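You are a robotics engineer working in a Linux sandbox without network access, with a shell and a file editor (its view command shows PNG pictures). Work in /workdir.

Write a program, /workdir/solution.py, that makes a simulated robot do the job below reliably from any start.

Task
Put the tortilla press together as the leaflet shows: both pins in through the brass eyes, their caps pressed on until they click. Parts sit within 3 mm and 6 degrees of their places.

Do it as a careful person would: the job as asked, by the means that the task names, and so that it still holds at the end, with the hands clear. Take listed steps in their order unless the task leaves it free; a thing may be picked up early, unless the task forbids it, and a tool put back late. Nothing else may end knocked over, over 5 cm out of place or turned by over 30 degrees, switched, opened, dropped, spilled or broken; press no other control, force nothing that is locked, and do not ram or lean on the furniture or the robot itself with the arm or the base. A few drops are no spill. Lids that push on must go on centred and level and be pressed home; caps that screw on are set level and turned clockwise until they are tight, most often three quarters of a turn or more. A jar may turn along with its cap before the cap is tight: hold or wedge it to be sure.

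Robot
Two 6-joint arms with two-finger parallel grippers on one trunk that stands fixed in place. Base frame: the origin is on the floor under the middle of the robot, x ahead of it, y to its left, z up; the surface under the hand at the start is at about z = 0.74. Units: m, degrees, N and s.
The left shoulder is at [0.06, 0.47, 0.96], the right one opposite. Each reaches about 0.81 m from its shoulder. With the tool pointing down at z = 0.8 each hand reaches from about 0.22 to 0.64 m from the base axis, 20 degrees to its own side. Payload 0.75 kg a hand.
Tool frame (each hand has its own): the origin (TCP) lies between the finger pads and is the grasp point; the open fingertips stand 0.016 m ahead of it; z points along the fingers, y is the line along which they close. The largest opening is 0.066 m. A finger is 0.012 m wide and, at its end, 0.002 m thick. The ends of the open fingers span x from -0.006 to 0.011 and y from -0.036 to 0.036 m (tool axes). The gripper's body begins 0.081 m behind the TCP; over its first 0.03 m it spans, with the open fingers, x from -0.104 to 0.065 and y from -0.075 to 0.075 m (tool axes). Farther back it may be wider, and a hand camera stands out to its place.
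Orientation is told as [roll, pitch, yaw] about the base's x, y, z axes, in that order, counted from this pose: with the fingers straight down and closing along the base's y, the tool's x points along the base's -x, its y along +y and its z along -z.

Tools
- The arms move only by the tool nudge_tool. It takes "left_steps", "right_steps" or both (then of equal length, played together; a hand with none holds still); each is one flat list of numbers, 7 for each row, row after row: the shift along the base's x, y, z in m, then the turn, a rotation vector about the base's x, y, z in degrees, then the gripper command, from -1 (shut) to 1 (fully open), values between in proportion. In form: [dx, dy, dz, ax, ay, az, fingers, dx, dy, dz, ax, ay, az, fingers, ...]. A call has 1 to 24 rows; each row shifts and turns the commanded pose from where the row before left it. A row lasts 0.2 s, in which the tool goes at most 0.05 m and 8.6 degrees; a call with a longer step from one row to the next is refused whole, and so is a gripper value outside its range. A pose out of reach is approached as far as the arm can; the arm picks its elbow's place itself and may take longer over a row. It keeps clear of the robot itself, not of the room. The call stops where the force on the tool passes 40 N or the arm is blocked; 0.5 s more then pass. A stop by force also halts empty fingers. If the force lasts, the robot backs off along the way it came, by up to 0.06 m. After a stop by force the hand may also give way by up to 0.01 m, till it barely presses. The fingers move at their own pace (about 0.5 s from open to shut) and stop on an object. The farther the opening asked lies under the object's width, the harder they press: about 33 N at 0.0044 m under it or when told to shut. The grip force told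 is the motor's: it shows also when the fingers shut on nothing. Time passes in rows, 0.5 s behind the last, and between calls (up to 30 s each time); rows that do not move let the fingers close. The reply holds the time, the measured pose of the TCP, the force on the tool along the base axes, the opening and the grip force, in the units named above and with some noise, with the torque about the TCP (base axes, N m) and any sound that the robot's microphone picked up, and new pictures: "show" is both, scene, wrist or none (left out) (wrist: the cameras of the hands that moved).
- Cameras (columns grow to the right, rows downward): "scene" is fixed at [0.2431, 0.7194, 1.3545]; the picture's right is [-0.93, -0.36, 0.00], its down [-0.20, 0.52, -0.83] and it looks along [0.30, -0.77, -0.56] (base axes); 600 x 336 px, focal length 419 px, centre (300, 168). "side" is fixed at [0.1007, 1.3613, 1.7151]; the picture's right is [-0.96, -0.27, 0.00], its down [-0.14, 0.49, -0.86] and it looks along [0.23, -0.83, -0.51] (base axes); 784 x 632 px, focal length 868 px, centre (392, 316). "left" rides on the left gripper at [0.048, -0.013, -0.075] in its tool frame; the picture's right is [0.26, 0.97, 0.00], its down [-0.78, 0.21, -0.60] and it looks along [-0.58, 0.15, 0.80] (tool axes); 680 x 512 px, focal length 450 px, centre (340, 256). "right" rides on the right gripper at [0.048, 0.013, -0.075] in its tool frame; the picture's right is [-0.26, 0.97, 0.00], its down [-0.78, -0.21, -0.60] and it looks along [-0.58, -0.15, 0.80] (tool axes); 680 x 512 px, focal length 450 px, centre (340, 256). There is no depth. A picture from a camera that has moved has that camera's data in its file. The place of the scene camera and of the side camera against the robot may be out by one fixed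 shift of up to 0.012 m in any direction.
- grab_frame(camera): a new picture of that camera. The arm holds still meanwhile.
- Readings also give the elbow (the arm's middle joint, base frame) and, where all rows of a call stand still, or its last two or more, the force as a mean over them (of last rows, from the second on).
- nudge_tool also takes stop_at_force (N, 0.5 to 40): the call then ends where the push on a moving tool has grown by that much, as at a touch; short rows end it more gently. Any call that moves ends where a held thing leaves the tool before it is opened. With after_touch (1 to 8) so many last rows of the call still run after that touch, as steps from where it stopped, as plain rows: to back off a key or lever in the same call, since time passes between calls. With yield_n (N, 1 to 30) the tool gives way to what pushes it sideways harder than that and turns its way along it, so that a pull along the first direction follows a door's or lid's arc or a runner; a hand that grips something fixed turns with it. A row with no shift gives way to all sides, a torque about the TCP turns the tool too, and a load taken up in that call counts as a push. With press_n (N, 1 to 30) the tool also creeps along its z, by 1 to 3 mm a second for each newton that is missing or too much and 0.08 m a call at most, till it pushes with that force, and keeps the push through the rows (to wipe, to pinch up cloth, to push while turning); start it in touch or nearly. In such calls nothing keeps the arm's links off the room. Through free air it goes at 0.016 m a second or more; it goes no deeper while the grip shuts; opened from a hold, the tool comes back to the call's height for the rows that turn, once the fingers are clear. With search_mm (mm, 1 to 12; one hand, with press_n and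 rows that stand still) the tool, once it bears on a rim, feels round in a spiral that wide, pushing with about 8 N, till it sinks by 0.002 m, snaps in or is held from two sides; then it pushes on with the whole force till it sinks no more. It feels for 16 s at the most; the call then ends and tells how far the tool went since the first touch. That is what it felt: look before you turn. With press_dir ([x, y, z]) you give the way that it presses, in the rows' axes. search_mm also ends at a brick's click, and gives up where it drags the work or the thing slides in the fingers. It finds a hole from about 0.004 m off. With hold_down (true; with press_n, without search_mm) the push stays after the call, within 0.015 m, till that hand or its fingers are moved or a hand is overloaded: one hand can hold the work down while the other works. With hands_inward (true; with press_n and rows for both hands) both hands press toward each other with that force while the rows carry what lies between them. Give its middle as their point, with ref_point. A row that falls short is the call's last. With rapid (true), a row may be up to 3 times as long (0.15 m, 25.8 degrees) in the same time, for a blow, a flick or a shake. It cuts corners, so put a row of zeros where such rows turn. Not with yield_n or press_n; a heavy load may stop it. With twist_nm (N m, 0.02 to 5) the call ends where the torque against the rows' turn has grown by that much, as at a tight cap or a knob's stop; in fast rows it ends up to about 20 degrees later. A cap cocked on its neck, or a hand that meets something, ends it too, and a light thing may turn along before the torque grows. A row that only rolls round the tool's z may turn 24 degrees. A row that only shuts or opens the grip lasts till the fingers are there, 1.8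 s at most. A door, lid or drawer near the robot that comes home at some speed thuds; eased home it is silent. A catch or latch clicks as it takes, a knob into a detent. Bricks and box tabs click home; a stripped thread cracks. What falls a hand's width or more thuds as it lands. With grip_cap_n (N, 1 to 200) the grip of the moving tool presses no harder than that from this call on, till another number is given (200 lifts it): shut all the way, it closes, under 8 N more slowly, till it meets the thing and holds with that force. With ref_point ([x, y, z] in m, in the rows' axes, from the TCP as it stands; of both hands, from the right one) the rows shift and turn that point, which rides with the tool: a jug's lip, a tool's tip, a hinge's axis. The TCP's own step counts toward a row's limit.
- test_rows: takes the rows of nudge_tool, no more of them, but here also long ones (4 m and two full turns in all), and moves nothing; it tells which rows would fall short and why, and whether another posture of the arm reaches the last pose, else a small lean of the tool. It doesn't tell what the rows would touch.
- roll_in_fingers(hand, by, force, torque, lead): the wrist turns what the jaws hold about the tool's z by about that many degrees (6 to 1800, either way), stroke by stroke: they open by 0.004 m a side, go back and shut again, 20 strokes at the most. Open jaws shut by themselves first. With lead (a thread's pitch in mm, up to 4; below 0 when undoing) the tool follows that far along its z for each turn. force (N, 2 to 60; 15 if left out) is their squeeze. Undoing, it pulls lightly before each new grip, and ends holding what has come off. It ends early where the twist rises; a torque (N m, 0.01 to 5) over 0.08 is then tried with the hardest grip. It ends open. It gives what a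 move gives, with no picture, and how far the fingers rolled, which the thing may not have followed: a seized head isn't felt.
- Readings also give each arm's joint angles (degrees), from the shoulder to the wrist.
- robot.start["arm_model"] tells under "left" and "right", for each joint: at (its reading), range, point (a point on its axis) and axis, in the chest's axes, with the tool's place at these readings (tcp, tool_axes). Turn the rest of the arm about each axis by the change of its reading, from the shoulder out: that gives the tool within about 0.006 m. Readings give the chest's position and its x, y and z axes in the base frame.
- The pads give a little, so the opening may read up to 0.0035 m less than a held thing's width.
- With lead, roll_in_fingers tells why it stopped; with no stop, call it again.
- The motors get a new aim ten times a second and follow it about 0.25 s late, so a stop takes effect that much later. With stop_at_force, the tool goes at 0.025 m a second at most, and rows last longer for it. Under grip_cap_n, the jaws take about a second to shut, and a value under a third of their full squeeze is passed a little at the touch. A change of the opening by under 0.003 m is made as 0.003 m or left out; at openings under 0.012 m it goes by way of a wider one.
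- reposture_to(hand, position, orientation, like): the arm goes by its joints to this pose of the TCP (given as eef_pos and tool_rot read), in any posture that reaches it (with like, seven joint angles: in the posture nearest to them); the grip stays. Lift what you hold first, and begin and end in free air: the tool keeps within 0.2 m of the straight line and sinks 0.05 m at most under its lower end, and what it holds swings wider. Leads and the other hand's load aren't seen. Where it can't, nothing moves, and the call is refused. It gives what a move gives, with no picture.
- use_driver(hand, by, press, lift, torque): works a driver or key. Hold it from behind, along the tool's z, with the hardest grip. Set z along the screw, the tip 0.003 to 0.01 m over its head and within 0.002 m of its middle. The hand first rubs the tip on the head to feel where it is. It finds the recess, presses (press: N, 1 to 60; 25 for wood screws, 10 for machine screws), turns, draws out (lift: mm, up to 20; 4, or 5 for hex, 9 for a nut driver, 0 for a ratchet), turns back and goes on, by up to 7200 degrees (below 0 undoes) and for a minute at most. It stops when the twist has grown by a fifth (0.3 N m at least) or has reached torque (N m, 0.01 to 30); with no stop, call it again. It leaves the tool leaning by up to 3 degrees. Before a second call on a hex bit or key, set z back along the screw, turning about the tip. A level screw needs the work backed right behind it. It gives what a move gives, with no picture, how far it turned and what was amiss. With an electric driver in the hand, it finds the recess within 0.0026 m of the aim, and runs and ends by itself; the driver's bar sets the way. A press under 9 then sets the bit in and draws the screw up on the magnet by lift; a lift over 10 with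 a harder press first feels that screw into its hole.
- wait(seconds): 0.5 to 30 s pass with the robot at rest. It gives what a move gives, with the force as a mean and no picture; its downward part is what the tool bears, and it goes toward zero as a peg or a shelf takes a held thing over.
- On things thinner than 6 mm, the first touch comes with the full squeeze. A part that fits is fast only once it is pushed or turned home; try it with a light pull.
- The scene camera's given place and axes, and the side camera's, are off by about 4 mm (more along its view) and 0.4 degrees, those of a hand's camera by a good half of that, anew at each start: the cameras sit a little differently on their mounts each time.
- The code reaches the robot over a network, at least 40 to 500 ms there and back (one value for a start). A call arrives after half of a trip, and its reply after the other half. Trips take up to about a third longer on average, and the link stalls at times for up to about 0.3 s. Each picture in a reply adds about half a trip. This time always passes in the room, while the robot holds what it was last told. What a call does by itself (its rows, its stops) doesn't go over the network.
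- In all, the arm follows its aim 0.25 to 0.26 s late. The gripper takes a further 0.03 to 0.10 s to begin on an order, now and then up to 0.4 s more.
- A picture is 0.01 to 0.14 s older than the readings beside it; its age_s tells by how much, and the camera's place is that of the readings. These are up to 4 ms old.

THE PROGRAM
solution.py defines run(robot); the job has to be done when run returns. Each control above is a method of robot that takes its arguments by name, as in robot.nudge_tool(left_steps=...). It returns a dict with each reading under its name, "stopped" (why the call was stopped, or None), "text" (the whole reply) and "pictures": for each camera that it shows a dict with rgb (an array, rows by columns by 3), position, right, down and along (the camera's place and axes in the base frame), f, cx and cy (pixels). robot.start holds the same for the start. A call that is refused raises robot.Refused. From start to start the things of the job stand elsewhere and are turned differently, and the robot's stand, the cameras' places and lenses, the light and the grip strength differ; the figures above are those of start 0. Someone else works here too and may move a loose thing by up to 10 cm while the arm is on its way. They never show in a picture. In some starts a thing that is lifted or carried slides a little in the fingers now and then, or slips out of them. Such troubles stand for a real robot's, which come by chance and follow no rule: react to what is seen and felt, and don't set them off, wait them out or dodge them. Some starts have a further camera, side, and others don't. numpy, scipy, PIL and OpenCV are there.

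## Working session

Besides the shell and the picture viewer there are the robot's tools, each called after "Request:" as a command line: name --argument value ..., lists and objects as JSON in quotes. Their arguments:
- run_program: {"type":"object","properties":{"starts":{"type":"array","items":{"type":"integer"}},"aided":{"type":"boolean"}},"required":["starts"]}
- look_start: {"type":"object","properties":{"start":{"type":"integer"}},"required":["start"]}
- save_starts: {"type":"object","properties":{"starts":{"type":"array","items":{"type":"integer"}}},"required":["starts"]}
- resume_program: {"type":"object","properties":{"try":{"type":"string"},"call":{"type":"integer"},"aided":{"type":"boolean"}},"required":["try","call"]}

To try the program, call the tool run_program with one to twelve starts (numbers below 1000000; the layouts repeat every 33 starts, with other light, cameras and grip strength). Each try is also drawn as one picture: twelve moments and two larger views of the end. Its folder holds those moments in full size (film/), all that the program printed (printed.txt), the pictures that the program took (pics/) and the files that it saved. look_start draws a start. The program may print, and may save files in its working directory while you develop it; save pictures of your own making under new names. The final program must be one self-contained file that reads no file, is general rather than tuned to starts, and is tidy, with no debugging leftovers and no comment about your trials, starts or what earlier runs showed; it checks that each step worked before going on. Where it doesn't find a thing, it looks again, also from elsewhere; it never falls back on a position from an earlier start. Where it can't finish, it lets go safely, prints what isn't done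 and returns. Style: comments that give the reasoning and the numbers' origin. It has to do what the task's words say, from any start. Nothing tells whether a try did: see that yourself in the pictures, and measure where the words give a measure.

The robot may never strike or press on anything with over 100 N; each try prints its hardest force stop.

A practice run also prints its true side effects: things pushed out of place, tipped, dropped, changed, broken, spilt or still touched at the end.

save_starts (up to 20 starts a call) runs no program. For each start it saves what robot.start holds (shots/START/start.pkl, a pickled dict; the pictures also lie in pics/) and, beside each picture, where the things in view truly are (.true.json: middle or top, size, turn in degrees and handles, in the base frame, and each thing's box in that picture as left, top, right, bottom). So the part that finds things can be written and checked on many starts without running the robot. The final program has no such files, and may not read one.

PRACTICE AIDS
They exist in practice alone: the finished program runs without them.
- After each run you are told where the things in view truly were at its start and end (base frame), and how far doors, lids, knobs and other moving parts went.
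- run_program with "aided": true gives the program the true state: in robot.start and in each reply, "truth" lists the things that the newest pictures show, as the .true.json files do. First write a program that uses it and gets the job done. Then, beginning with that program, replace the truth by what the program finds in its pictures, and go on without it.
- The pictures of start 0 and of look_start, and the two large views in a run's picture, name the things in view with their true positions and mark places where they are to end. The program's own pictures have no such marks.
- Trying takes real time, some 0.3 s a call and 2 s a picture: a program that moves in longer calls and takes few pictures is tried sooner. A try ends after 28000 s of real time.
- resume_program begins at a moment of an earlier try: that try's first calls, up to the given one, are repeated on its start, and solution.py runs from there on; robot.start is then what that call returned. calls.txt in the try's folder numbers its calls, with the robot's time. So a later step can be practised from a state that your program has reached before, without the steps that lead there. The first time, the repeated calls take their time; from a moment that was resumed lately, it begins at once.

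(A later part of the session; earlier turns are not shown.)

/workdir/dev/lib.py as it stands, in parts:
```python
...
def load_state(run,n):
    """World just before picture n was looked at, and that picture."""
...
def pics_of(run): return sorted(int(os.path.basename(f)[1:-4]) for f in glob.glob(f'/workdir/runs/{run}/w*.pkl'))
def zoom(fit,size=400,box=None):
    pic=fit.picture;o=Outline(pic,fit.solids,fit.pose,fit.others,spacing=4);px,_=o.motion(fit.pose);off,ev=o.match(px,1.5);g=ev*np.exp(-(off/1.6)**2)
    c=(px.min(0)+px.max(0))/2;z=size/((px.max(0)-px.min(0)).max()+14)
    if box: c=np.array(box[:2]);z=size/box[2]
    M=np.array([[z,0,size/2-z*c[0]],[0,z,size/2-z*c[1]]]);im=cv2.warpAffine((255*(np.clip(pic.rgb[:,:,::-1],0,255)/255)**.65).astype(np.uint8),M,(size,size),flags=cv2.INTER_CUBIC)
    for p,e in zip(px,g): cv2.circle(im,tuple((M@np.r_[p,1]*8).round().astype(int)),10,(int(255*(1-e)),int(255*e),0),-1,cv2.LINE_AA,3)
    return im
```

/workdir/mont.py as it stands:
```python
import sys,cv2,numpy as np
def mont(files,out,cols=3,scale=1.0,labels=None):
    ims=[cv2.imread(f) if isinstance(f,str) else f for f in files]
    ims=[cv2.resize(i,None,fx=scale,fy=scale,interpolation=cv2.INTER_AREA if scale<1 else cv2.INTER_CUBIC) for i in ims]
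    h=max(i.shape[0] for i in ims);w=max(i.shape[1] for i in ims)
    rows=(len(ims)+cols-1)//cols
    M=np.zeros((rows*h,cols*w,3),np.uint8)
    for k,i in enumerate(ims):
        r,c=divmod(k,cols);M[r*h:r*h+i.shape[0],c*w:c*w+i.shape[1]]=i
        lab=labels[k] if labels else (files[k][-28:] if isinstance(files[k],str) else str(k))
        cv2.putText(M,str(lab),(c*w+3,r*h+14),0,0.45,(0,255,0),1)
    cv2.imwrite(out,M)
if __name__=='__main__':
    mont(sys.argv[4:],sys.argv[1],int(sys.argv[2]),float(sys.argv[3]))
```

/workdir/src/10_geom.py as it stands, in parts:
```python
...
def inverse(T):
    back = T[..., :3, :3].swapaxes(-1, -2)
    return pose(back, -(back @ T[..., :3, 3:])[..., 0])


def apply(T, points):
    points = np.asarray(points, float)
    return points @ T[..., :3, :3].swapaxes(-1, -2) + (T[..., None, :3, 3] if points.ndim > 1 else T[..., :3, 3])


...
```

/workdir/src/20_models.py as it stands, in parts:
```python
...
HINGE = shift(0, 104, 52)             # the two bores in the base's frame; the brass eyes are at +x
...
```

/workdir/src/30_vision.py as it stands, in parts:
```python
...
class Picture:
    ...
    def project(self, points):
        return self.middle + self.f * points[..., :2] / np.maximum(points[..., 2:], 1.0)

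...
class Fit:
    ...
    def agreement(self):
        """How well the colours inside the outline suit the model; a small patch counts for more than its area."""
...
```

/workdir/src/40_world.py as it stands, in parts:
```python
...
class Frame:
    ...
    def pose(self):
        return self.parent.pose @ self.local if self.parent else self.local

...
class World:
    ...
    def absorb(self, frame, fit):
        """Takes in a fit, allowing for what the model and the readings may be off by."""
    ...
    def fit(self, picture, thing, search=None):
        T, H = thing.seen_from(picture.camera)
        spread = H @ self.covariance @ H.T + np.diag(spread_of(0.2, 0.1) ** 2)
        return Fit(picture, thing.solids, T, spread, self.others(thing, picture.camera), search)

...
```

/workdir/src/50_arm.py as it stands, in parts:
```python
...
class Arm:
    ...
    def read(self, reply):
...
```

```bash
cd /workdir && cat src/80_job.py; cat dev/trace.py dev/x_1.py dev/lib.py dev/colstat.py dev/colplot.py dev/tr dev/t_plan.py
```

```text
# ----------------------------------------------------------------------------------- the job

class Job(Rig):
    def __init__(self, robot):
        super().__init__(robot)
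        self.fixed = [Camera(self.world, name, None, camera_pose(data), spread_of(8, 0.4))
                      for name, data in robot.start["pictures"].items() if name in ("scene", "side")]
        self.seats = seats_of(self.world)

    # ---- looking

    def picture(self, camera):
        return Picture(camera, self.robot.grab_frame(camera=camera.name)["pictures"][camera.name])

    def look(self, arms, *things):
        pictures = [self.picture(arm.camera) for arm in arms]
        self.world.observe(pictures, [self.world.base, self.world.plate, *things])
        return pictures

    def park(self, *arms):
        for arm in arms:
            if travel(arm.joints, PARKED) > 60:
                self.go(arm, [PARKED])

    def watch(self, arms, points, distances, facing=Z, subject=None):
        """Takes the one of the arms that gets the better view to where it sees the points."""
        views = {arm: viewpoints(arm, points, distances, facing, subject) for arm in arms}
        arm = min(arms, key=lambda arm: views[arm][1])
        arm.opening = OPEN
        self.go(arm, views[arm][0])
        return arm

    def take_stock(self, pictures):
        world = self.world
        for picture in pictures:
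            picture.camera.balance(picture)
        world.observe(pictures)
        for thing in world.things:
            if not thing.known and (world.board.known or thing in world.things[:3]):
                world.find(thing, pictures, world.levels_for(thing))

    def survey(self):
        world = self.world
        self.follow({arm: [arm.joints + (0, -10, 4, 0, 0, 0), PARKED] for arm in self.arms})
        self.take_stock([self.picture(camera) for camera in self.fixed])
        for reach in ((-60, 160), (80, 350)):
            for arm in self.arms:
                points = apply(world.board.pose, grid(arm.side * np.linspace(*reach, 5), np.linspace(-150, 190, 5), [20]))
                self.park(arm.other)
                self.watch([arm], points, (380, 520))
                picture = self.picture(arm.camera)
                arm.see_fingers(picture)
                self.take_stock([picture])

    def inspect(self, thing):
        """Finds a loose thing afresh from close by, where its two ends can be told apart."""
        T = thing.pose
        across = {"cap": 0.8, "lever": 0.6, "block": 0.6}.get(thing.kind, 0) * unit(T[:3, 0] * (1, 1, 0))
        points = apply(T, thing.skin[::len(thing.skin) // 15])
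        near = 130 + 0.6 * np.ptp(thing.skin, axis=0).max()
        arm = self.watch(self.arms, points, (near, near + 90), [Z + across, Z - across], thing)
        pictures = self.look([arm], self.world.board)
        if not self.world.find(thing, pictures, self.world.levels_for(thing), near=points.mean(0)):
            raise Trouble(f"the {thing.kind} is not where it was")

    # ---- handling

    def seize(self, arm, thing, grasp, width):
        """Shuts the hand on a thing, aiming by the hand's own camera on the way."""
        opening = opening_for(arm, thing.pose @ grasp, width, obstacles(arm, other_arm=False)) or width + 8
        arm.opening = min(opening, OPEN)
        self.go(arm, [arm.joints_for(backed_off(thing.pose @ grasp, 60))])
        for distance in (24, 0):
            self.look([arm], thing)
            if not thing.seen:
                raise Trouble(f"the {thing.kind} is not where it was")
            self.settle(arm, backed_off(thing.pose @ grasp, distance), 1.2)
        self.grip(arm, 0)
        # The pads give, so the opening reads up to 3.5 mm under the width.
        if not width - 5 < arm.width < width + 2.5:
            raise Trouble(f"the {thing.kind} is not in the fingers")

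    def pick(self, arm, thing, grasp, width):
        self.park(arm.other)
        self.seize(arm, thing, grasp, width)
        self.hold(arm, thing, grasp)
        self.slide(arm, shift(z=45) @ arm.tool.pose)
        self.check_hold(arm)

    def hold(self, arm, thing, grasp):
        """From now on the thing goes with the hand, whose pads have centred and squared it."""
        arm.held = thing
        thing.attach(arm.tool)
        thing.loosen((1, 3, 1, 3, 2, 3), grasp @ shift(*PINCH))
        A = adjoint(inverse(grasp @ shift(*PINCH)))
        information = A.T @ np.diag(np.array([99, 0.5, 99, 1.5, 99, 1.5]) ** -2.0) @ A
        self.world.measure(thing, arm.tool, information, information @ twist_of(inverse(grasp @ thing.local)))

    def check_hold(self, arm, *watchers):
        """Sees how the thing lies in the fingers now. It pivots most easily about the line they close along."""
        thing = arm.held
        thing.loosen((0.7, 0.2, 0.7, 0.7, 2, 0.7), inverse(thing.local) @ shift(*PINCH))
        self.look([arm, *watchers], thing)
        if arm.width < 5 or not thing.seen:
            raise Trouble(f"the {thing.kind} has slipped")

    def let_go(self, arm, host=None):
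        thing = arm.held
        self.relax(arm)
        if thing:
            thing.attach(host)
            thing.loosen(spread_of(1, 1.5), shift(*thing.middle))
        arm.held = None
        width = round(arm.width)
        self.grip(arm, opening_for(arm, arm.tool.pose, width, obstacles(arm, [thing], other_arm=False)) or width + 12)
        self.slide(arm, backed_off(arm.tool.pose, 60))

    def put_down(self, arm, place):
        thing = arm.held
        self.go(arm, [arm.joints_for(shift(z=40) @ place @ inverse(thing.local))])
        self.check_hold(arm)
        above = shift(z=6) @ place @ inverse(thing.local)
        self.settle(arm, above, 2)
        self.creep(arm, above, -Z, 14, 5)
        self.let_go(arm)

    def fetch(self, thing, seat):
        """Gets a thing into a hand that can bring it to its seat, by way of resting places if need be."""
        for _ in range(4):
            self.inspect(thing)
            move = Transfer(self.world, thing, seat)
            self.pick(move.arm, thing, move.grasp, move.width)
            if move.place is None:
                return move.arm
            self.put_down(move.arm, move.place)
        raise Trouble(f"the {thing.kind} cannot be got into the right grip")

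    def position_base(self):
        """Slides the base to where both hands can work on it, having first cleared its way."""
        world, base = self.world, self.world.base
        goal, early, in_way = working_place(world)
        if awkwardness(base.pose) < awkwardness(goal) + 1.5:
            return
        world.reserved = [(base.solids[:1], T) for T in slid(base.pose, goal, np.linspace(0, 1, 7), early)]
        for thing in reversed(in_way):
            self.inspect(thing)
            move = Transfer(world, thing, next(seat for seat in self.seats if thing in seat.things), goal)
            self.pick(move.arm, thing, move.grasp, move.width)
            self.put_down(move.arm, move.place)
        world.reserved = []
        for _ in range(5):
            arm, grasp, width, poses = drag_grip(world, goal, early)
            self.park(arm.other)
            self.seize(arm, base, grasp, width)
            self.drag(arm, poses)
            self.let_go(arm)
            self.inspect(base)
            if awkwardness(base.pose) < awkwardness(goal) + 0.8:
                break

    def drag(self, arm, poses):
        base = self.world.base
        grasp, rest = inverse(base.pose) @ arm.tool.pose, arm.force
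        for T in [*poses[1:], poses[-1], poses[-1]]:
            self.slide(arm, T @ grasp, 5, 0.8 * (rest - arm.force) * (1, 1, 0))
        base.restart(None, slid(base.pose, arm.tool.pose @ inverse(grasp), 1.0), (3, 3, 0.5, 0.5, 0.5, 3))

    # ---- fitting

    def present(self, arm, seat):
        """Brings the held part to just before its seat, and returns the pose chosen for it in the host's frame."""
        thing = arm.held
        out = seat.host.pose[:3, :3] @ seat.out
        tools = seat.host.pose @ seat.poses @ inverse(thing.local)
        q = arm.joints_for(shift(*np.outer(out, (0, seat.mouth / 2, seat.mouth + 20)))[:, None] @ tools)
        costs = strain(q).sum(0) + tools[:, 2, 1] ** 2
        bodies = obstacles(arm, other_arm=False)
        for i in np.argsort(costs)[:np.isfinite(costs).sum()]:
            if clearance(arm, q[:, i], bodies, load=False).min() > -1.5:
                self.go(arm, [q[-1, i]])
                return seat.poses[i]
        raise Trouble(f"the {thing.kind} lies badly in the fingers")

    def enter(self, arm, seat, wanted, watchers, play):
        """Aims the held part at the mouth and tries it; where it does not go in, tries a little to each side."""
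        thing, across = arm.held, np.roll(seat.out, 1)
        for turns in range(7):
            aside = apply(twist_pose(np.r_[0, 0, 0, seat.out * 180 * turns]), across) * play * 0.6 * ((turns + 1) // 2)
            for _ in range(4):
                self.check_hold(arm, *watchers)
                out = seat.host.pose[:3, :3] @ seat.out
                before = seat.host.pose @ shift(*seat.out * (seat.mouth + 3) + aside) @ wanted @ inverse(thing.local)
                lead = apply(thing.local, seat.lead)
                miss = apply(before, lead) - apply(arm.tool.pose, lead)
                self.settle(arm, before, 0.5, lead, out)
                if length(miss) < 2.5:
                    break
            self.creep(arm, before, -out, 10, 4)
            self.check_hold(arm, *watchers)
            if seat.misfit(thing)[0] @ seat.out < seat.mouth - 3.5:
                return
            self.slide(arm, before, 3, NO_PUSH)
        raise Trouble(f"the {thing.kind} does not go in")

    def fit_bar(self, seat, thing):
        arm = self.fetch(thing, seat)
        wanted = self.present(arm, seat)
        bore = seat.host.pose @ shift(*apply(wanted, seat.lead))
        self.watch([arm.other], apply(bore, grid((-31, -13, 13, 31), (-10, 10), (14, 30))), (150, 240), Z, thing)
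        wall = np.sign(wanted[1, 3]) * Y
        self.enter(arm, seat, shift(*-1.2 * wall) @ wanted, [arm.other], 1.0)
        self.creep(arm, arm.tool.pose, -Z, 30, 6)
        self.check_hold(arm, arm.other)
        self.creep(arm, arm.tool.pose, bore[:3, :3] @ wall, 5, 5)
        self.check_hold(arm, arm.other)
        self.let_go(arm, seat.host)
        self.look([arm.other], thing)

    def fit_pin(self, seat, thing):
        arm = self.fetch(thing, seat)
        wanted = self.present(arm, seat)
        self.enter(arm, seat, wanted, [], 2.0)
        self.creep(arm, arm.tool.pose, -seat.host.pose[:3, 0], 75, 8, 4)
        self.check_hold(arm)
        self.let_go(arm, seat.host)
        self.look([arm], thing)

    def fit_block(self, seat, thing):
        arm = self.fetch(thing, seat)
        wanted = self.present(arm, seat)
        self.enter(arm, seat, wanted, [], 0.8)
        self.creep(arm, arm.tool.pose, -Z, 14, 8)
        self.let_go(arm, seat.host)
        self.look([arm], thing)


import pickle,time,traceback,os
np.set_printoptions(suppress=True,linewidth=200,precision=1)
_LOG=open('trace.txt','w');_S={'n':0,'depth':0,'pic':0}
def log(*a): print('%4d'%_S['n'],' '*_S['depth'],*a,file=_LOG,flush=True)
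def _name(x):
    if isinstance(x,(Arm,Seat)): return x.name
    if isinstance(x,Thing): return x.kind
    if isinstance(x,np.ndarray) and x.shape==(4,4): return str(x[:3,3].round())
    if isinstance(x,(int,float)): return '%.1f'%x
    return ''
def _wrap(cls,name,after=None,quiet=False):
    f=getattr(cls,name,None)
    if f is None: return
    def g(self,*a,**k):
        if not quiet: log(name,*filter(None,map(_name,a)))
        _S['depth']+=1
        try: r=f(self,*a,**k)
        except Trouble as e:
            if not hasattr(e,'told'): e.told=1;log('TROUBLE',e)
            raise
        finally: _S['depth']-=1
        if after: after(self,r,*a,**k)
        return r
    setattr(cls,name,g)
def _draw(world,pic):
    im=(255*(np.clip(pic.rgb[:,:,::-1],0,255)/255.)**.7).astype(np.uint8).copy()
    for th in world.things:
        for f in th.fits:
            if f.picture is pic:
                o=Outline(pic,f.solids,f.pose,f.others)
                for p in pic.project(apply(f.pose,o.points)): cv2.circle(im,tuple((p*8).round().astype(int)),7,(0,255,0) if f.quality>GOOD_FIT else (255,0,255),-1,cv2.LINE_AA,3)
    cv2.imwrite('o%03d.jpg'%pic.n,im,[cv2.IMWRITE_JPEG_QUALITY,92])
def _fits(w): return ' '.join(t.kind[:3]+':'+','.join('%s%d/%d'%(f.picture.camera.name[0],100*f.quality,f.size) for f in t.fits) for t in w.things if t.fits)
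def _observed(w,r,pics,*a,**k):
    job=_S['job'];m=''
    for t in w.things:
        for s in job.seats:
            if t.fits and t in s.things and s.host.known and length(s.misfit(t)[0]*(1-.7*abs(s.out)))<40: m+=' | %s %s %.1f'%(s.name,*s.misfit(t))
    for a in job.arms:
        if a.held and hasattr(a,'_g'): m+=' slip '+str(twist_of(shift(*-PINCH)@a.held.local@a._g@shift(*PINCH)))
    log(' seen',[p.n for p in pics],_fits(w),m)
    for p in pics: _draw(w,p)
def _found(w,r,t,pics,*a,**k):
    log(' find',t.kind,r,apply(t.pose,t.middle),'%.0f'%yaw_of(t.pose),t.pose[2,:3],[(int(100*f.quality),int(f.size)) for f in t.fits])
    for p in pics: _draw(w,p)
def _pic(job,p,*a):
    p.n=_S['n'];w=job.world;old=[t.fits for t in w.things]
    for t in w.things: t.fits=[]
    pickle.dump(dict(cov=w.covariance.astype(np.float64),members=[{k:(('M',w.members.index(v)) if any(v is m for m in w.members) else v) for k,v in vars(m).items() if k not in('world','solids','skin','fits')} for m in w.members],
      arms=[{k:(('M',w.members.index(v)) if any(v is m for m in w.members) else v) for k,v in vars(a).items() if k!='world'} for a in w.arms]),open('w%03d.pkl'%p.n,'wb'))
    for t,f in zip(w.things,old): t.fits=f
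def _slid(job,r,ways,pace=40,pushes=None):
    if pace<=10:
        for arm,way in ways.items():
            goal=arm.linkage.links(way[-1])[2]@arm.tool.local
            log('  .',arm.name[0],arm.tool.pose[:3,3],'err',difference(arm.tool.pose,goal),'F',arm.force,'w%.1f'%arm.width,'' if not pushes else 'push %.1f'%length(pushes[arm]))
class _Robot:
    def __init__(s,r): s.r=r;s.start=r.start;s.Refused=r.Refused
    def __getattr__(s,k):
        def f(**kw):
            _S['n']+=1
            try: o=getattr(s.r,k)(**kw)
            except s.r.Refused as e: log('REFUSED',k,e);raise
            extra=[l for l in o['text'].split('\n') if not l.startswith(('left','right','chest','time'))]
            if extra and k!='grab_frame': log('TEXT',k,extra)
            _S['last']=o;return o
        return f
for _n in [n for n in vars(Job) if not n.startswith('_') and n not in('picture','look','check_hold','hold','park','take_stock','part_in','is_done')]+['creep','recommand']: _wrap(Job,_n)
_wrap(Job,'grip',lambda j,r,a,*x:log(' width %.1f'%a.width,'F',a.force,'grip',_S['last'].get(a.name+'_grip_force')),True)
_wrap(Job,'hold',lambda j,r,a,t,g:setattr(a,'_g',g),True)
_wrap(Job,'picture',_pic,True);_wrap(Job,'follow',_slid,True);_wrap(World,'observe',_observed,True);_wrap(World,'find',_found,True)
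_wrap(Job,'__init__',lambda j,*a:_S.update(job=j),True)
_wrap(Transfer,'__init__',lambda t,*a,**k:log(' plan %.1f'%t.cost,t.arm.name,'z',(t.thing.pose@t.grasp)[:3,2],'x',(t.thing.pose@t.grasp)[:3,0],'place',None if t.place is None else (apply(t.place,t.thing.middle),int(yaw_of(t.place)))),True)
def run(robot):
    job=Job(_Robot(robot));w=job.world;S=job.seats
    try:
        job.survey();job.position_base()
        job.fit_bar(S[0],w.plate);job.fit_pin(S[1],w.pins[0]);job.fit_block(S[3],w.block);job.fit_bar(S[4],w.lever);job.fit_pin(S[5],w.pins[1])
    except Exception: log(traceback.format_exc())
import sys,pickle,json,glob,time,os
sys.path[:0]=['/workdir','/workdir/dev']
from mont import mont
for _f in sorted(glob.glob('/workdir/src/[1-8]*.py')): exec(compile(open(_f).read(),_f,'exec'))
np.set_printoptions(suppress=True,linewidth=200,precision=2)
def truth_of(s):
    th={}
    for f in glob.glob(f'/workdir/shots/{s%33}/pics/*.true.json'):
        for t in json.load(open(f))['things']: th[t['name'],tuple(t['centre'])]=t
    return list(th.values())
def truepose(t):
    n=t['name'];c=np.array(t['centre'])*1e3;z0=t['foot_top_z'][0]*1e3;Y=turn('z',t['yaw'])
    if n=='press base': return 'base',shift(c[0],c[1],z0)@Y
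    if n=='top plate': return 'plate',shift(c[0],c[1],z0)@Y@shift(y=88)
    if n=='walnut lever': return 'lever',shift(*c)@Y@shift(y=-118.5)
    if n=='brass wear block': return 'block',shift(*c)@Y@turn('y',t['tilt'])@shift(z=-2)
    if n=='red-headed pivot pin': return 'pin',shift(*c)@turn('z',t['yaw']-172-90)@shift(37)
    if n=='red pin cap': return 'cap',shift(*c)@turn('z',t['yaw']-175-90)
    if n=='grey prep board': return 'board',shift(c[0],c[1],740)@Y
    if n=='press leaflet': return 'leaflet',shift(c[0],c[1],740)@Y
    return None,None
def err_of(th,truth):
    c=[T for k,T in map(truepose,truth) if k==th.kind]
    if not c: return None
    T=min(c,key=lambda T:length(apply(T,th.middle)-apply(th.pose,th.middle)))
    ax={'pin':0,'cap':0,'block':2}.get(th.kind,1)
    return apply(th.pose,th.middle)-apply(T,th.middle),angle_between(T[:3,ax],th.pose[:3,ax])
def draw(world,pic,z=1,g=.7):
    im=cv2.resize((255*(np.clip(pic.rgb[:,:,::-1],0,255)/255.)**g).astype(np.uint8),None,fx=z,fy=z,interpolation=cv2.INTER_CUBIC)
    back=inverse(pic.camera.pose);B=[(s,back@T) for s,T in world.bodies()+[(a.fingers[:2],a.tool.pose) for a in world.arms]]
    for i,(S,T) in enumerate(B):
        o=Outline(pic,S,T,B[:i]+B[i+1:])
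        for p in pic.project(apply(T,o.points)): cv2.circle(im,tuple((((p+.5)*z-.5)*8).round().astype(int)),6,(0,255,0) if i%2 else (255,255,0),-1,cv2.LINE_AA,3)
    return im
def load_state(run,n):
    """World just before picture n was looked at, and that picture."""
    d=pickle.load(open(f'/workdir/runs/{run}/w{n:03d}.pkl','rb'));w=World()
    for m in d['members'][len(w.members):]:
        cls=Linkage if 'errors' in m else Camera if 'grey' in m else Frame
        o=cls.__new__(cls);o.world=w;w.members.append(o)
    res=lambda v:w.members[v[1]] if isinstance(v,tuple) and v[0]=='M' else v
    for o,m in zip(w.members,d['members']): vars(o).update({k:res(v) for k,v in m.items()})
    for m in d['arms']:
        a=Arm.__new__(Arm);a.world=w;vars(a).update({k:res(v) for k,v in m.items()});w.arms.append(a)
    w.covariance=d['cov']
    return w,load_pic(w,run,n)
def load_pic(w,run,n):
    f=glob.glob(f'/workdir/runs/{run}/pics/{n:03d}_*.png')[0];name=f.split('_')[-1][:-4];data=json.load(open(f[:-3]+'json'))
    data['rgb']=cv2.imread(f)[:,:,::-1];p=Picture([m for m in w.members if getattr(m,'name','')==name][0],data);p.n=n
    return p
def pics_of(run): return sorted(int(os.path.basename(f)[1:-4]) for f in glob.glob(f'/workdir/runs/{run}/w*.pkl'))
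def zoom(fit,size=400,box=None):
    pic=fit.picture;o=Outline(pic,fit.solids,fit.pose,fit.others,spacing=4);px,_=o.motion(fit.pose);off,ev=o.match(px,1.5);g=ev*np.exp(-(off/1.6)**2)
    c=(px.min(0)+px.max(0))/2;z=size/((px.max(0)-px.min(0)).max()+14)
    if box: c=np.array(box[:2]);z=size/box[2]
    M=np.array([[z,0,size/2-z*c[0]],[0,z,size/2-z*c[1]]]);im=cv2.warpAffine((255*(np.clip(pic.rgb[:,:,::-1],0,255)/255)**.65).astype(np.uint8),M,(size,size),flags=cv2.INTER_CUBIC)
    for p,e in zip(px,g): cv2.circle(im,tuple((M@np.r_[p,1]*8).round().astype(int)),10,(int(255*(1-e)),int(255*e),0),-1,cv2.LINE_AA,3)
    return im
exec(open('/workdir/dev/lib.py').read())
S={c:[] for c in range(10)};out=[]
for run in sys.argv[1:]:
  for n in pics_of(run)[2:]:
    w,p=load_state(run,n);o=''
    for th in w.things:
        if th.known and th.kind!='leaflet':
            f=w.fit(p,th)
            if f.size>40 and f.quality>.33:
                w.absorb(th,f);a=f.agreement();o+=' %s s%d a%d'%(th.kind[:3],100*f.quality/a,100*a)
                px=grid(range(4,676,6),range(4,508,6)).astype(float);cs=[]
                for d in((0,0),(4,0),(-4,0),(0,4),(0,-4)):
                    r=p.rays(px+d);D,c,_=cast([(f.solids,f.pose)],r);cs.append(np.where(D<cast(f.others,r)[0],c,UNKNOWN))
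                cs=np.array(cs);ok=(cs==cs[0]).all(0)&(cs[0]!=UNKNOWN)
                if ok.any():
                  r,g,b=(read(p.logs,px[ok][None])[0]-p.camera.grey).T;m=np.c_[r,g-b,r-g-(g-b)/3]
                  for c in set(cs[0][ok]): v=m[cs[0][ok]==c];S[c].append(v[np.random.randint(len(v),size=min(200,4*len(v)))])
    out.append(f'{n}:{o}')
print(' |'.join(out));pickle.dump({c:np.vstack(v) for c,v in S.items() if v},open('tmp/col2.pkl','wb'))
exec(open('/workdir/dev/lib.py').read())
S=pickle.load(open('tmp/col2.pkl','rb'));ims=[]
COL={WOOD:(0,160,255),WALNUT:(120,0,120),RED:(0,0,220),BRASS:(0,170,0),STEEL:(255,120,0),GREY:(110,110,110),HOLE:(0,0,0)}
for j,lo,hi in((1,-.3,2.0),(2,-.3,.9)):
    im=np.full((600,700,3),255,np.uint8);f=lambda a,b:(int((a+2.4)/3.4*700),int(600-(b-lo)/(hi-lo)*600))
    for a in np.arange(-2,1,.5): cv2.line(im,f(a,lo),f(a,hi),(220,)*3);cv2.putText(im,'%.1f'%a,f(a,lo+.01),0,.4,(0,0,0))
    for b in np.arange(-.2,hi,.2): cv2.line(im,f(-3,b),f(1,b),(220,)*3);cv2.putText(im,'%.1f'%b,f(-2.4,b),0,.4,(0,0,0))
    for c,col in COL.items():
        for v in S[c][np.random.randint(len(S[c]),size=2500)]: cv2.circle(im,f(v[0],v[j]),1,col,-1)
    for c,*R in COLOURS:
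        if c in COL: cv2.rectangle(im,f(R[0][0],R[j][0]),f(R[0][1],R[j][1]),COL[c])
    ims.append(im)
mont(ims,'tmp/m1.png',2,1,['yellowness','redness'])
#!/bin/bash
# tr run from to [all]
f=$(ls -d /workdir/runs/$1)/trace.txt
sed 's/  */ /g; s/\[ /[/g; s/ \]/]/g; s/\. /  /g; s/  */ /g' $f | awk -v a=${2:-0} -v b=${3:-99999} '$1+0>=a && $1+0<=b && $1 ~ /^[0-9]+$/' | if [ -z "$4" ]; then grep -v ' err \[' | grep -v -E ' (watch|width|fetch|seize) '; else cat; fi | cut -c1-${W:-170}
exec(open('/workdir/dev/lib.py').read())
def true_world(s):
    st=pickle.load(open(f'/workdir/shots/{s%33}/start.pkl','rb'));w=World();A=[Arm(w,h,st) for h in('left','right')]
    for a in A: a.linkage.set(PARKED)
    for t in truth_of(s):
        k,T=truepose(t)
        if k:
            if k=='block' and t['tilt']>20: T=shift(*T[:2,3],t['foot_top_z'][0]*1e3)@turn('z',t['yaw'])@RESTS[k][2 if s%33==13 else 1]
            th=[x for x in w.things if x.kind==k and not x.known][0];th.restart(None,T,np.zeros(6));th.known=True
    w.leaflet.restart(None,shift(330,0,0)@shift(*w.board.pose[:3,3])@turn('z',-90),np.zeros(6));w.leaflet.known=True
    return w
def plan_all(w):
    o=[];seats=seats_of(w)
    goal,early,inway=working_place(w);o.append('a%.1f>%.1f %s %.0f e%d'%(awkwardness(w.base.pose),awkwardness(goal),goal[:2,3].round(),yaw_of(goal),early))
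    if awkwardness(w.base.pose)>awkwardness(goal)+1:
        w.reserved=[(w.base.solids[:1],T) for T in slid(w.base.pose,goal,np.linspace(0,1,7),early)]
        for th in inway:
            tr=Transfer(w,th,[s for s in seats if th in s.things][0],goal);o.append('mv '+th.kind[:3]+' %.1f'%tr.cost)
            if np.isfinite(tr.cost): th.local=tr.place
        d=''
        while length(difference(w.base.pose,goal))>1 and len(d)<20:
            try: a,G,wd,ps=drag_grip(w,goal,early)
            except Trouble: d+='XXXX';w.base.local=goal;break
            d+='%s%s%d'%(a.name[0],'T' if wd==35 else 'L',len(ps)-1);w.base.local=ps[-1]
        o.append(d);w.reserved=[]
    for seat in seats:
        arms=w.arms;th=[t for t in seat.things if t.parent is None][0]
        tr=Transfer(w,th,seat);i=0
        if np.isfinite(tr.cost):
            _,i,c=tr.steps[1];h,g=divmod(c,len(tr.tools));T=tr.poses[1][i]@tr.tools[g]
            o.append('%s %.1f%s'%(th.kind[:3],tr.cost,''.join(arms[c//len(tr.tools)].name[0] for c in [x[2] for x in tr.steps[2::2]]+[c])))
        else: o.append(th.kind[:3]+' XXXX')
        th.restart(seat.host,seat.poses[i],np.zeros(6))
    return o
if __name__=='__main__':
  for s in map(int,sys.argv[1:]):
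    w=true_world(s);t0=time.time();o=plan_all(w)
    print(s,w.base.pose[:2,3],'%.0f %.0fs'%(yaw_of(w.base.pose),time.time()-t0),'|'.join(o),flush=True)
```

```bash
cd /workdir && ls runs; ls runs/012_start4 | head -30; ls runs/012_start4/pics | head -8; head -5 runs/012_start4/calls.txt | cut -c1-150; sed -i 's|pics/{n:03d}_\*.png|pics/{n+1:03d}_*.png|' dev/lib.py; export OMP_NUM_THREADS=1; time python3 dev/colstat.py 012_start4 012_start28 && python3 dev/colplot.py && echo OK
```

```text
003_start24
004_start28
005_start61
006_start61
007_start19
007_start30
007_start52
008_start16
009_start35
009_start39
009_start42
009_start44
009_start46
009_start54
009_start55
009_start56
010_start34
010_start40
011_start16
011_start39
012_start28
012_start32
012_start4
calls.txt
film
film.png
o004.jpg
o005.jpg
o007.jpg
o010.jpg
o013.jpg
o016.jpg
o018.jpg
o020.jpg
o027.jpg
o031.jpg
o033.jpg
o044.jpg
o046.jpg
o068.jpg
o070.jpg
o073.jpg
o075.jpg
o080.jpg
o084.jpg
o085.jpg
o093.jpg
o094.jpg
o106.jpg
o107.jpg
o120.jpg
o121.jpg
o124.jpg
000_left.json
000_left.png
000_right.json
000_right.png
000_scene.json
000_scene.png
000_side.json
000_side.png
1 0.9 s reposture_to
2 1.8 s reposture_to
3 5.1 s nudge_tool
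4 5.3 s grab_frame
5 5.6 s grab_frameTraceback (most recent call last):
  File "/workdir/dev/colstat.py", line 5, in <module>
    w,p=load_state(run,n);o=''
        ~~~~~~~~~~^^^^^^^
  File "<string>", line 46, in load_state
  File "<string>", line 48, in load_pic
IndexError: list index out of range

real	0m0.985s
user	0m0.697s
sys	0m0.082s
```

```bash
cd /workdir && ls runs/012_start4/pics | grep png | tr '\n' ' '; echo; ls runs/012_start4/ | grep pkl | tr '\n' ' '
```

```text
000_left.png 000_right.png 000_scene.png 000_side.png 005_scene.png 006_side.png 009_left.png 013_right.png 017_left.png 021_right.png 024_right.png 026_right.png 035_right.png 040_right.png 043_right.png 057_right.png 060_right.png 088_right.png 091_left.png 095_left.png 097_left.png 103_left.png 108_left.png 109_right.png 118_left.png 119_right.png 133_left.png 134_right.png 148_left.png 149_right.png 153_left.png 154_right.png 158_right.png 160_right.png 164_right.png 166_right.png 173_right.png 175_right.png 181_right.png 191_right.png 225_right.png 
w004.pkl w005.pkl w007.pkl w010.pkl w013.pkl w016.pkl w018.pkl w020.pkl w027.pkl w031.pkl w033.pkl w044.pkl w046.pkl w068.pkl w070.pkl w073.pkl w075.pkl w080.pkl w084.pkl w085.pkl w093.pkl w094.pkl w106.pkl w107.pkl w120.pkl w121.pkl w124.pkl w125.pkl w129.pkl w131.pkl w134.pkl w136.pkl w142.pkl w144.pkl w150.pkl w159.pkl w190.pkl 
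```

```bash
cd /workdir && python3 - <<'E'
s=open('dev/lib.py').read()
s=s.replace("f=glob.glob(f'/workdir/runs/{run}/pics/{n+1:03d}_*.png')[0];","f=sorted([f for f in glob.glob(f'/workdir/runs/{run}/pics/*.png') if '/000_' not in f],key=lambda f:int(os.path.basename(f).split('_')[0]))[pics_of(run).index(n)];")
open('dev/lib.py','w').write(s)
E
export OMP_NUM_THREADS=1; time python3 dev/colstat.py 012_start4 012_start28 && python3 dev/colplot.py && echo OK
```

```text
7: bas s78 a98 pla s77 a92 boa s52 a100 |10: bas s86 a96 boa s60 a100 blo s50 a78 pin s55 a96 pin s46 a88 |13: bas s82 a95 pla s87 a97 boa s80 a100 |16: bas s86 a97 boa s79 a100 lev s93 a94 pin s66 a98 pin s40 a93 |18: bas s88 a99 boa s67 a100 lev s80 a94 pin s76 a90 |20: lev s81 a95 |27: lev s88 a97 |31: lev s82 a94 |33: boa s79 a100 lev s82 a95 pin s76 a99 |44: bas s77 a92 boa s80 a100 lev s90 a94 pin s61 a91 |46: bas s68 a89 boa s82 a100 lev s86 a95 |68: bas s79 a99 boa s70 a100 pin s76 a93 |70: pla s85 a97 boa s78 a100 cap s82 a97 |73: pla s85 a98 boa s88 a100 |75: pla s77 a98 boa s89 a100 |80: pla s65 a95 |84: pla s54 a93 |85: bas s56 a77 pla s56 a93 boa s79 a100 |93: pla s55 a94 |94: bas s61 a79 pla s57 a94 boa s78 a100 |106: pla s53 a94 |107: bas s62 a78 pla s51 a93 boa s79 a100 |120: bas s68 a93 pla s63 a95 |121: bas s64 a81 pla s54 a94 boa s78 a100 |124: bas s65 a89 pla s62 a95 |125: bas s66 a81 pla s52 a94 boa s79 a100 |129: bas s63 a78 pla s58 a96 boa s79 a100 |131: boa s69 a100 pin s66 a96 pin s45 a94 |134: bas s82 a94 pla s85 a96 boa s49 a100 lev s85 a91 pin s87 a99 pin s61 a85 |136: bas s70 a95 pla s82 a96 pin s83 a97 pin s71 a69 |142: pla s88 a95 boa s51 a100 lev s84 a92 pin s77 a88 pin s77 a78 |144: bas s71 a91 boa s89 a100 pin s64 a86 |150: bas s68 a91 boa s91 a100 pin s69 a81 |159: bas s74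 a86 boa s90 a100 pin s71 a80 |190: bas s63 a77 boa s90 a100 pin s52 a70 |7: bas s67 a96 pla s82 a96 boa s74 a100 lev s90 a88 |10: bas s72 a90 pla s86 a99 boa s77 a100 lev s65 a94 |13: bas s77 a99 pla s84 a95 boa s70 a100 |16: bas s92 a98 boa s74 a100 lev s81 a95 pin s73 a97 |18: bas s83 a98 pla s83 a94 boa s67 a100 |21: pla s83 a98 boa s79 a100 |23: pla s78 a97 boa s84 a100 |27: pla s67 a94 |31: pla s41 a89 |32: bas s60 a74 pla s57 a95 boa s81 a100 |40: pla s69 a93 |41: bas s60 a75 pla s56 a96 boa s79 a100 |49: pla s69 a94 |50: bas s62 a76 pla s56 a95 boa s80 a100 |54: pla s57 a93 |55: bas s64 a83 pla s58 a93 boa s79 a100 |59: pla s60 a93 |60: bas s64 a79 pla s58 a94 boa s80 a100 |64: bas s64 a79 pla s60 a96 boa s79 a100 |66: boa s74 a100 lev s77 a92 blo s65 a86 pin s77 a98 |69: bas s67 a89 pla s89 a95 boa s62 a100 lev s63 a94 blo s64 a86 pin s85 a98 pin s86 a98 |72: bas s61 a93 pla s84 a95 lev s84 a95 blo s49 a91 pin s79 a97 pin s85 a99 |76: pla s59 a96 boa s52 a100 lev s49 a93 blo s66 a88 pin s76 a76 pin s87 a98 |78: bas s46 a77 lev s84 a91 pin s58 a72
OK
real	0m21.999s
user	0m21.667s
sys	0m0.293s
```

View /workdir/tmp/m1.png

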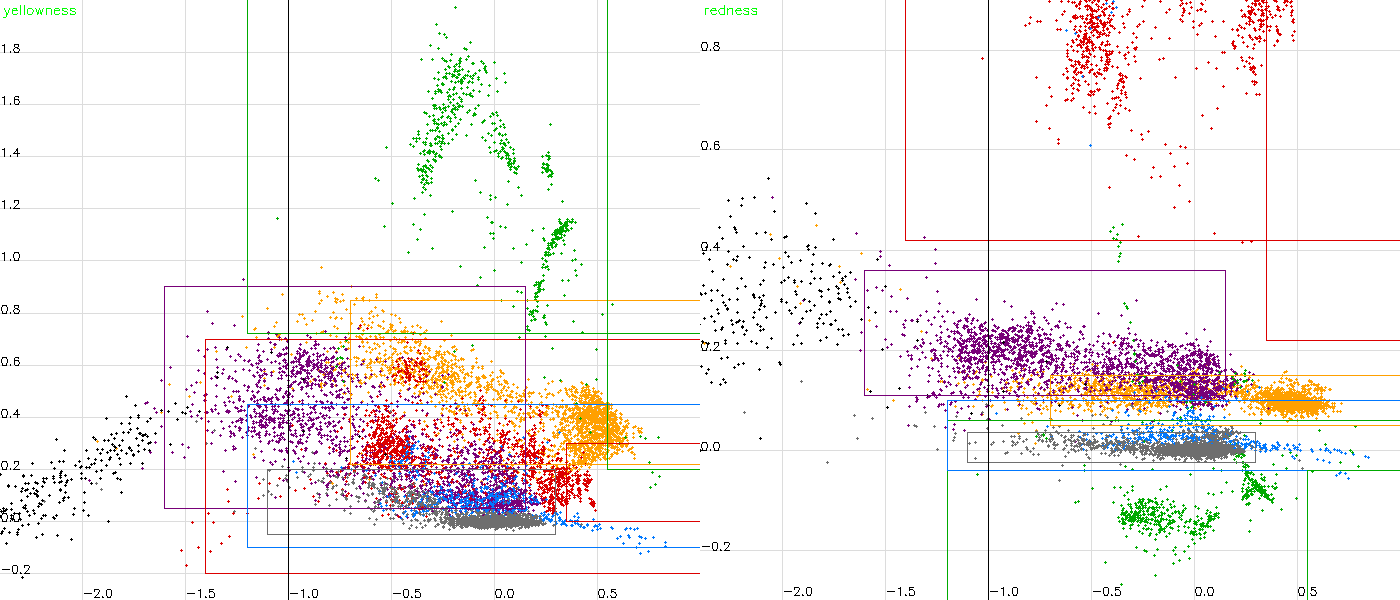

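```bash
cd /workdir && cat > dev/z.py <<'E'
exec(open('/workdir/dev/lib.py').read())
# z.py run:n:thingindex ...
ims=[];labs=[]
for a in sys.argv[1:]:
    run,n,i=a.split(':');w,p=load_state(run,int(n));th=w.things[int(i)]
    for t in w.things[:int(i)]:
        if t.known and t.kind in('base','plate'):
            f=w.fit(p,t)
            if f.quality>.3 and f.size>20: w.absorb(t,f)
    f=w.fit(p,th);ims.append(zoom(f,600));labs.append('%s q%d a%d n%d'%(a,100*f.quality,100*f.agreement(),f.size))
mont(ims,'tmp/m1.png',2,1,labs)
E
export OMP_NUM_THREADS=1; python3 dev/z.py 012_start28:31:1 012_start28:78:0 012_start4:85:0 012_start4:190:6 && echo OK
```

```text
OK
```

View /workdir/tmp/m1.png

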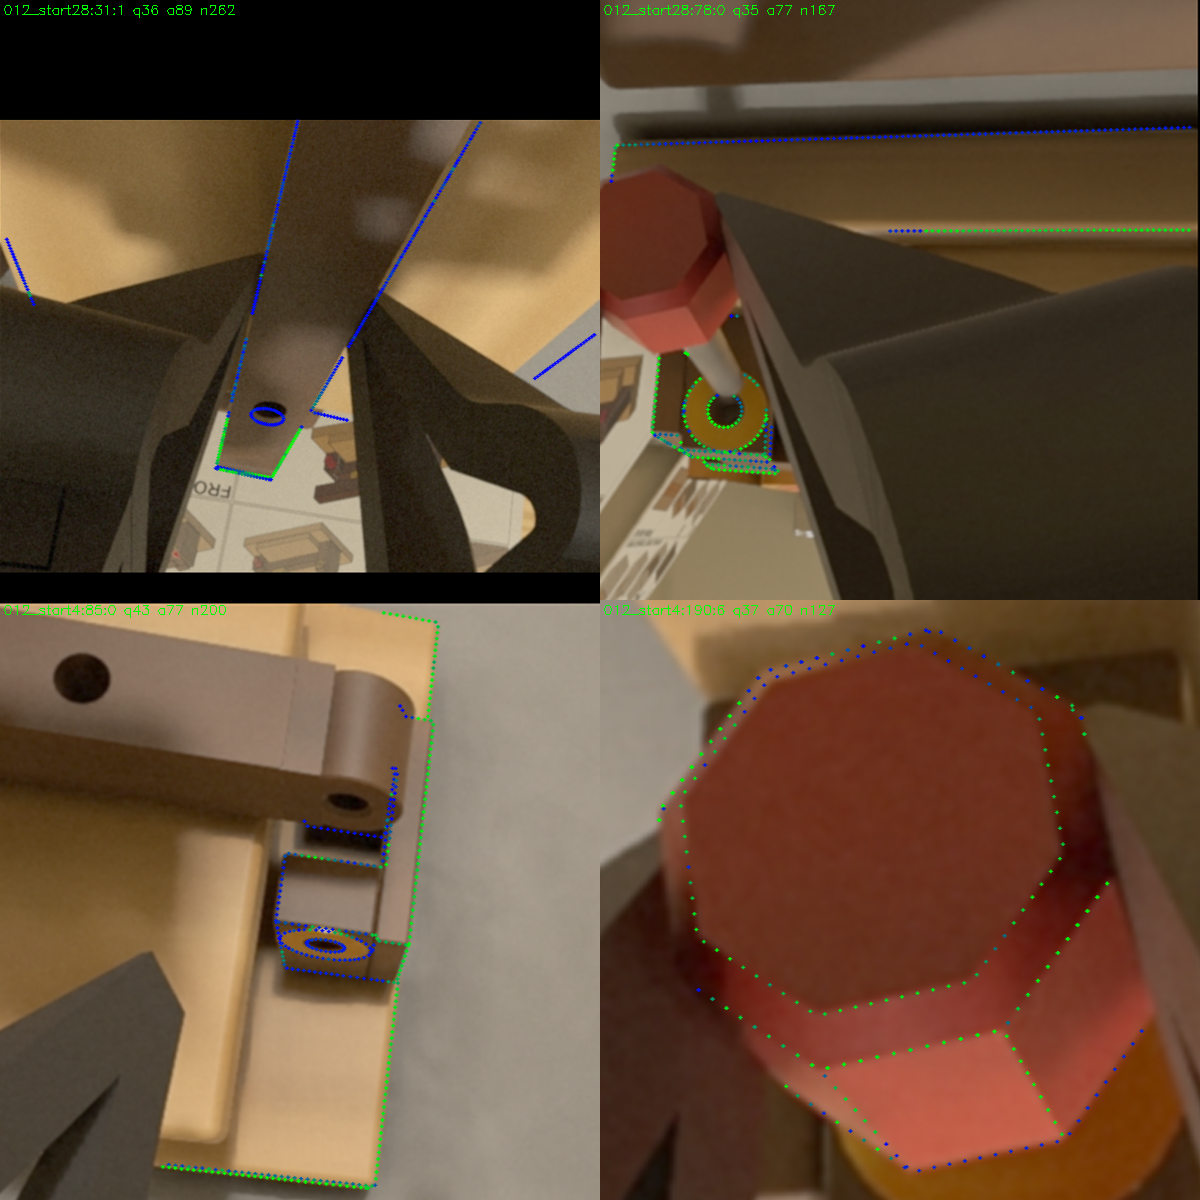

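```bash
cd /workdir && cat > tmp/z2.py <<'E'
exec(open('/workdir/dev/lib.py').read())
ims=[]
for run,n in (('012_start4',85),('012_start28',60)):
    w,p=load_state(run,n);f=w.fit(p,w.base)
    c=p.project(apply(f.pose@HINGE,(31,0,0)))
    ims.append(zoom(f,700,(*c,200)));print(f.quality,f.agreement(),inverse(f.pose)[:3,3])
mont(ims,'tmp/m1.png',2,1)
E
export OMP_NUM_THREADS=1; python3 tmp/z2.py && echo OK
```

```text
0.4369566719311665 0.7780651724086621 [ 91.71 112.   245.1 ]
0.5073820385471987 0.7923770395861544 [ 75.75  97.61 256.22]
OK
```

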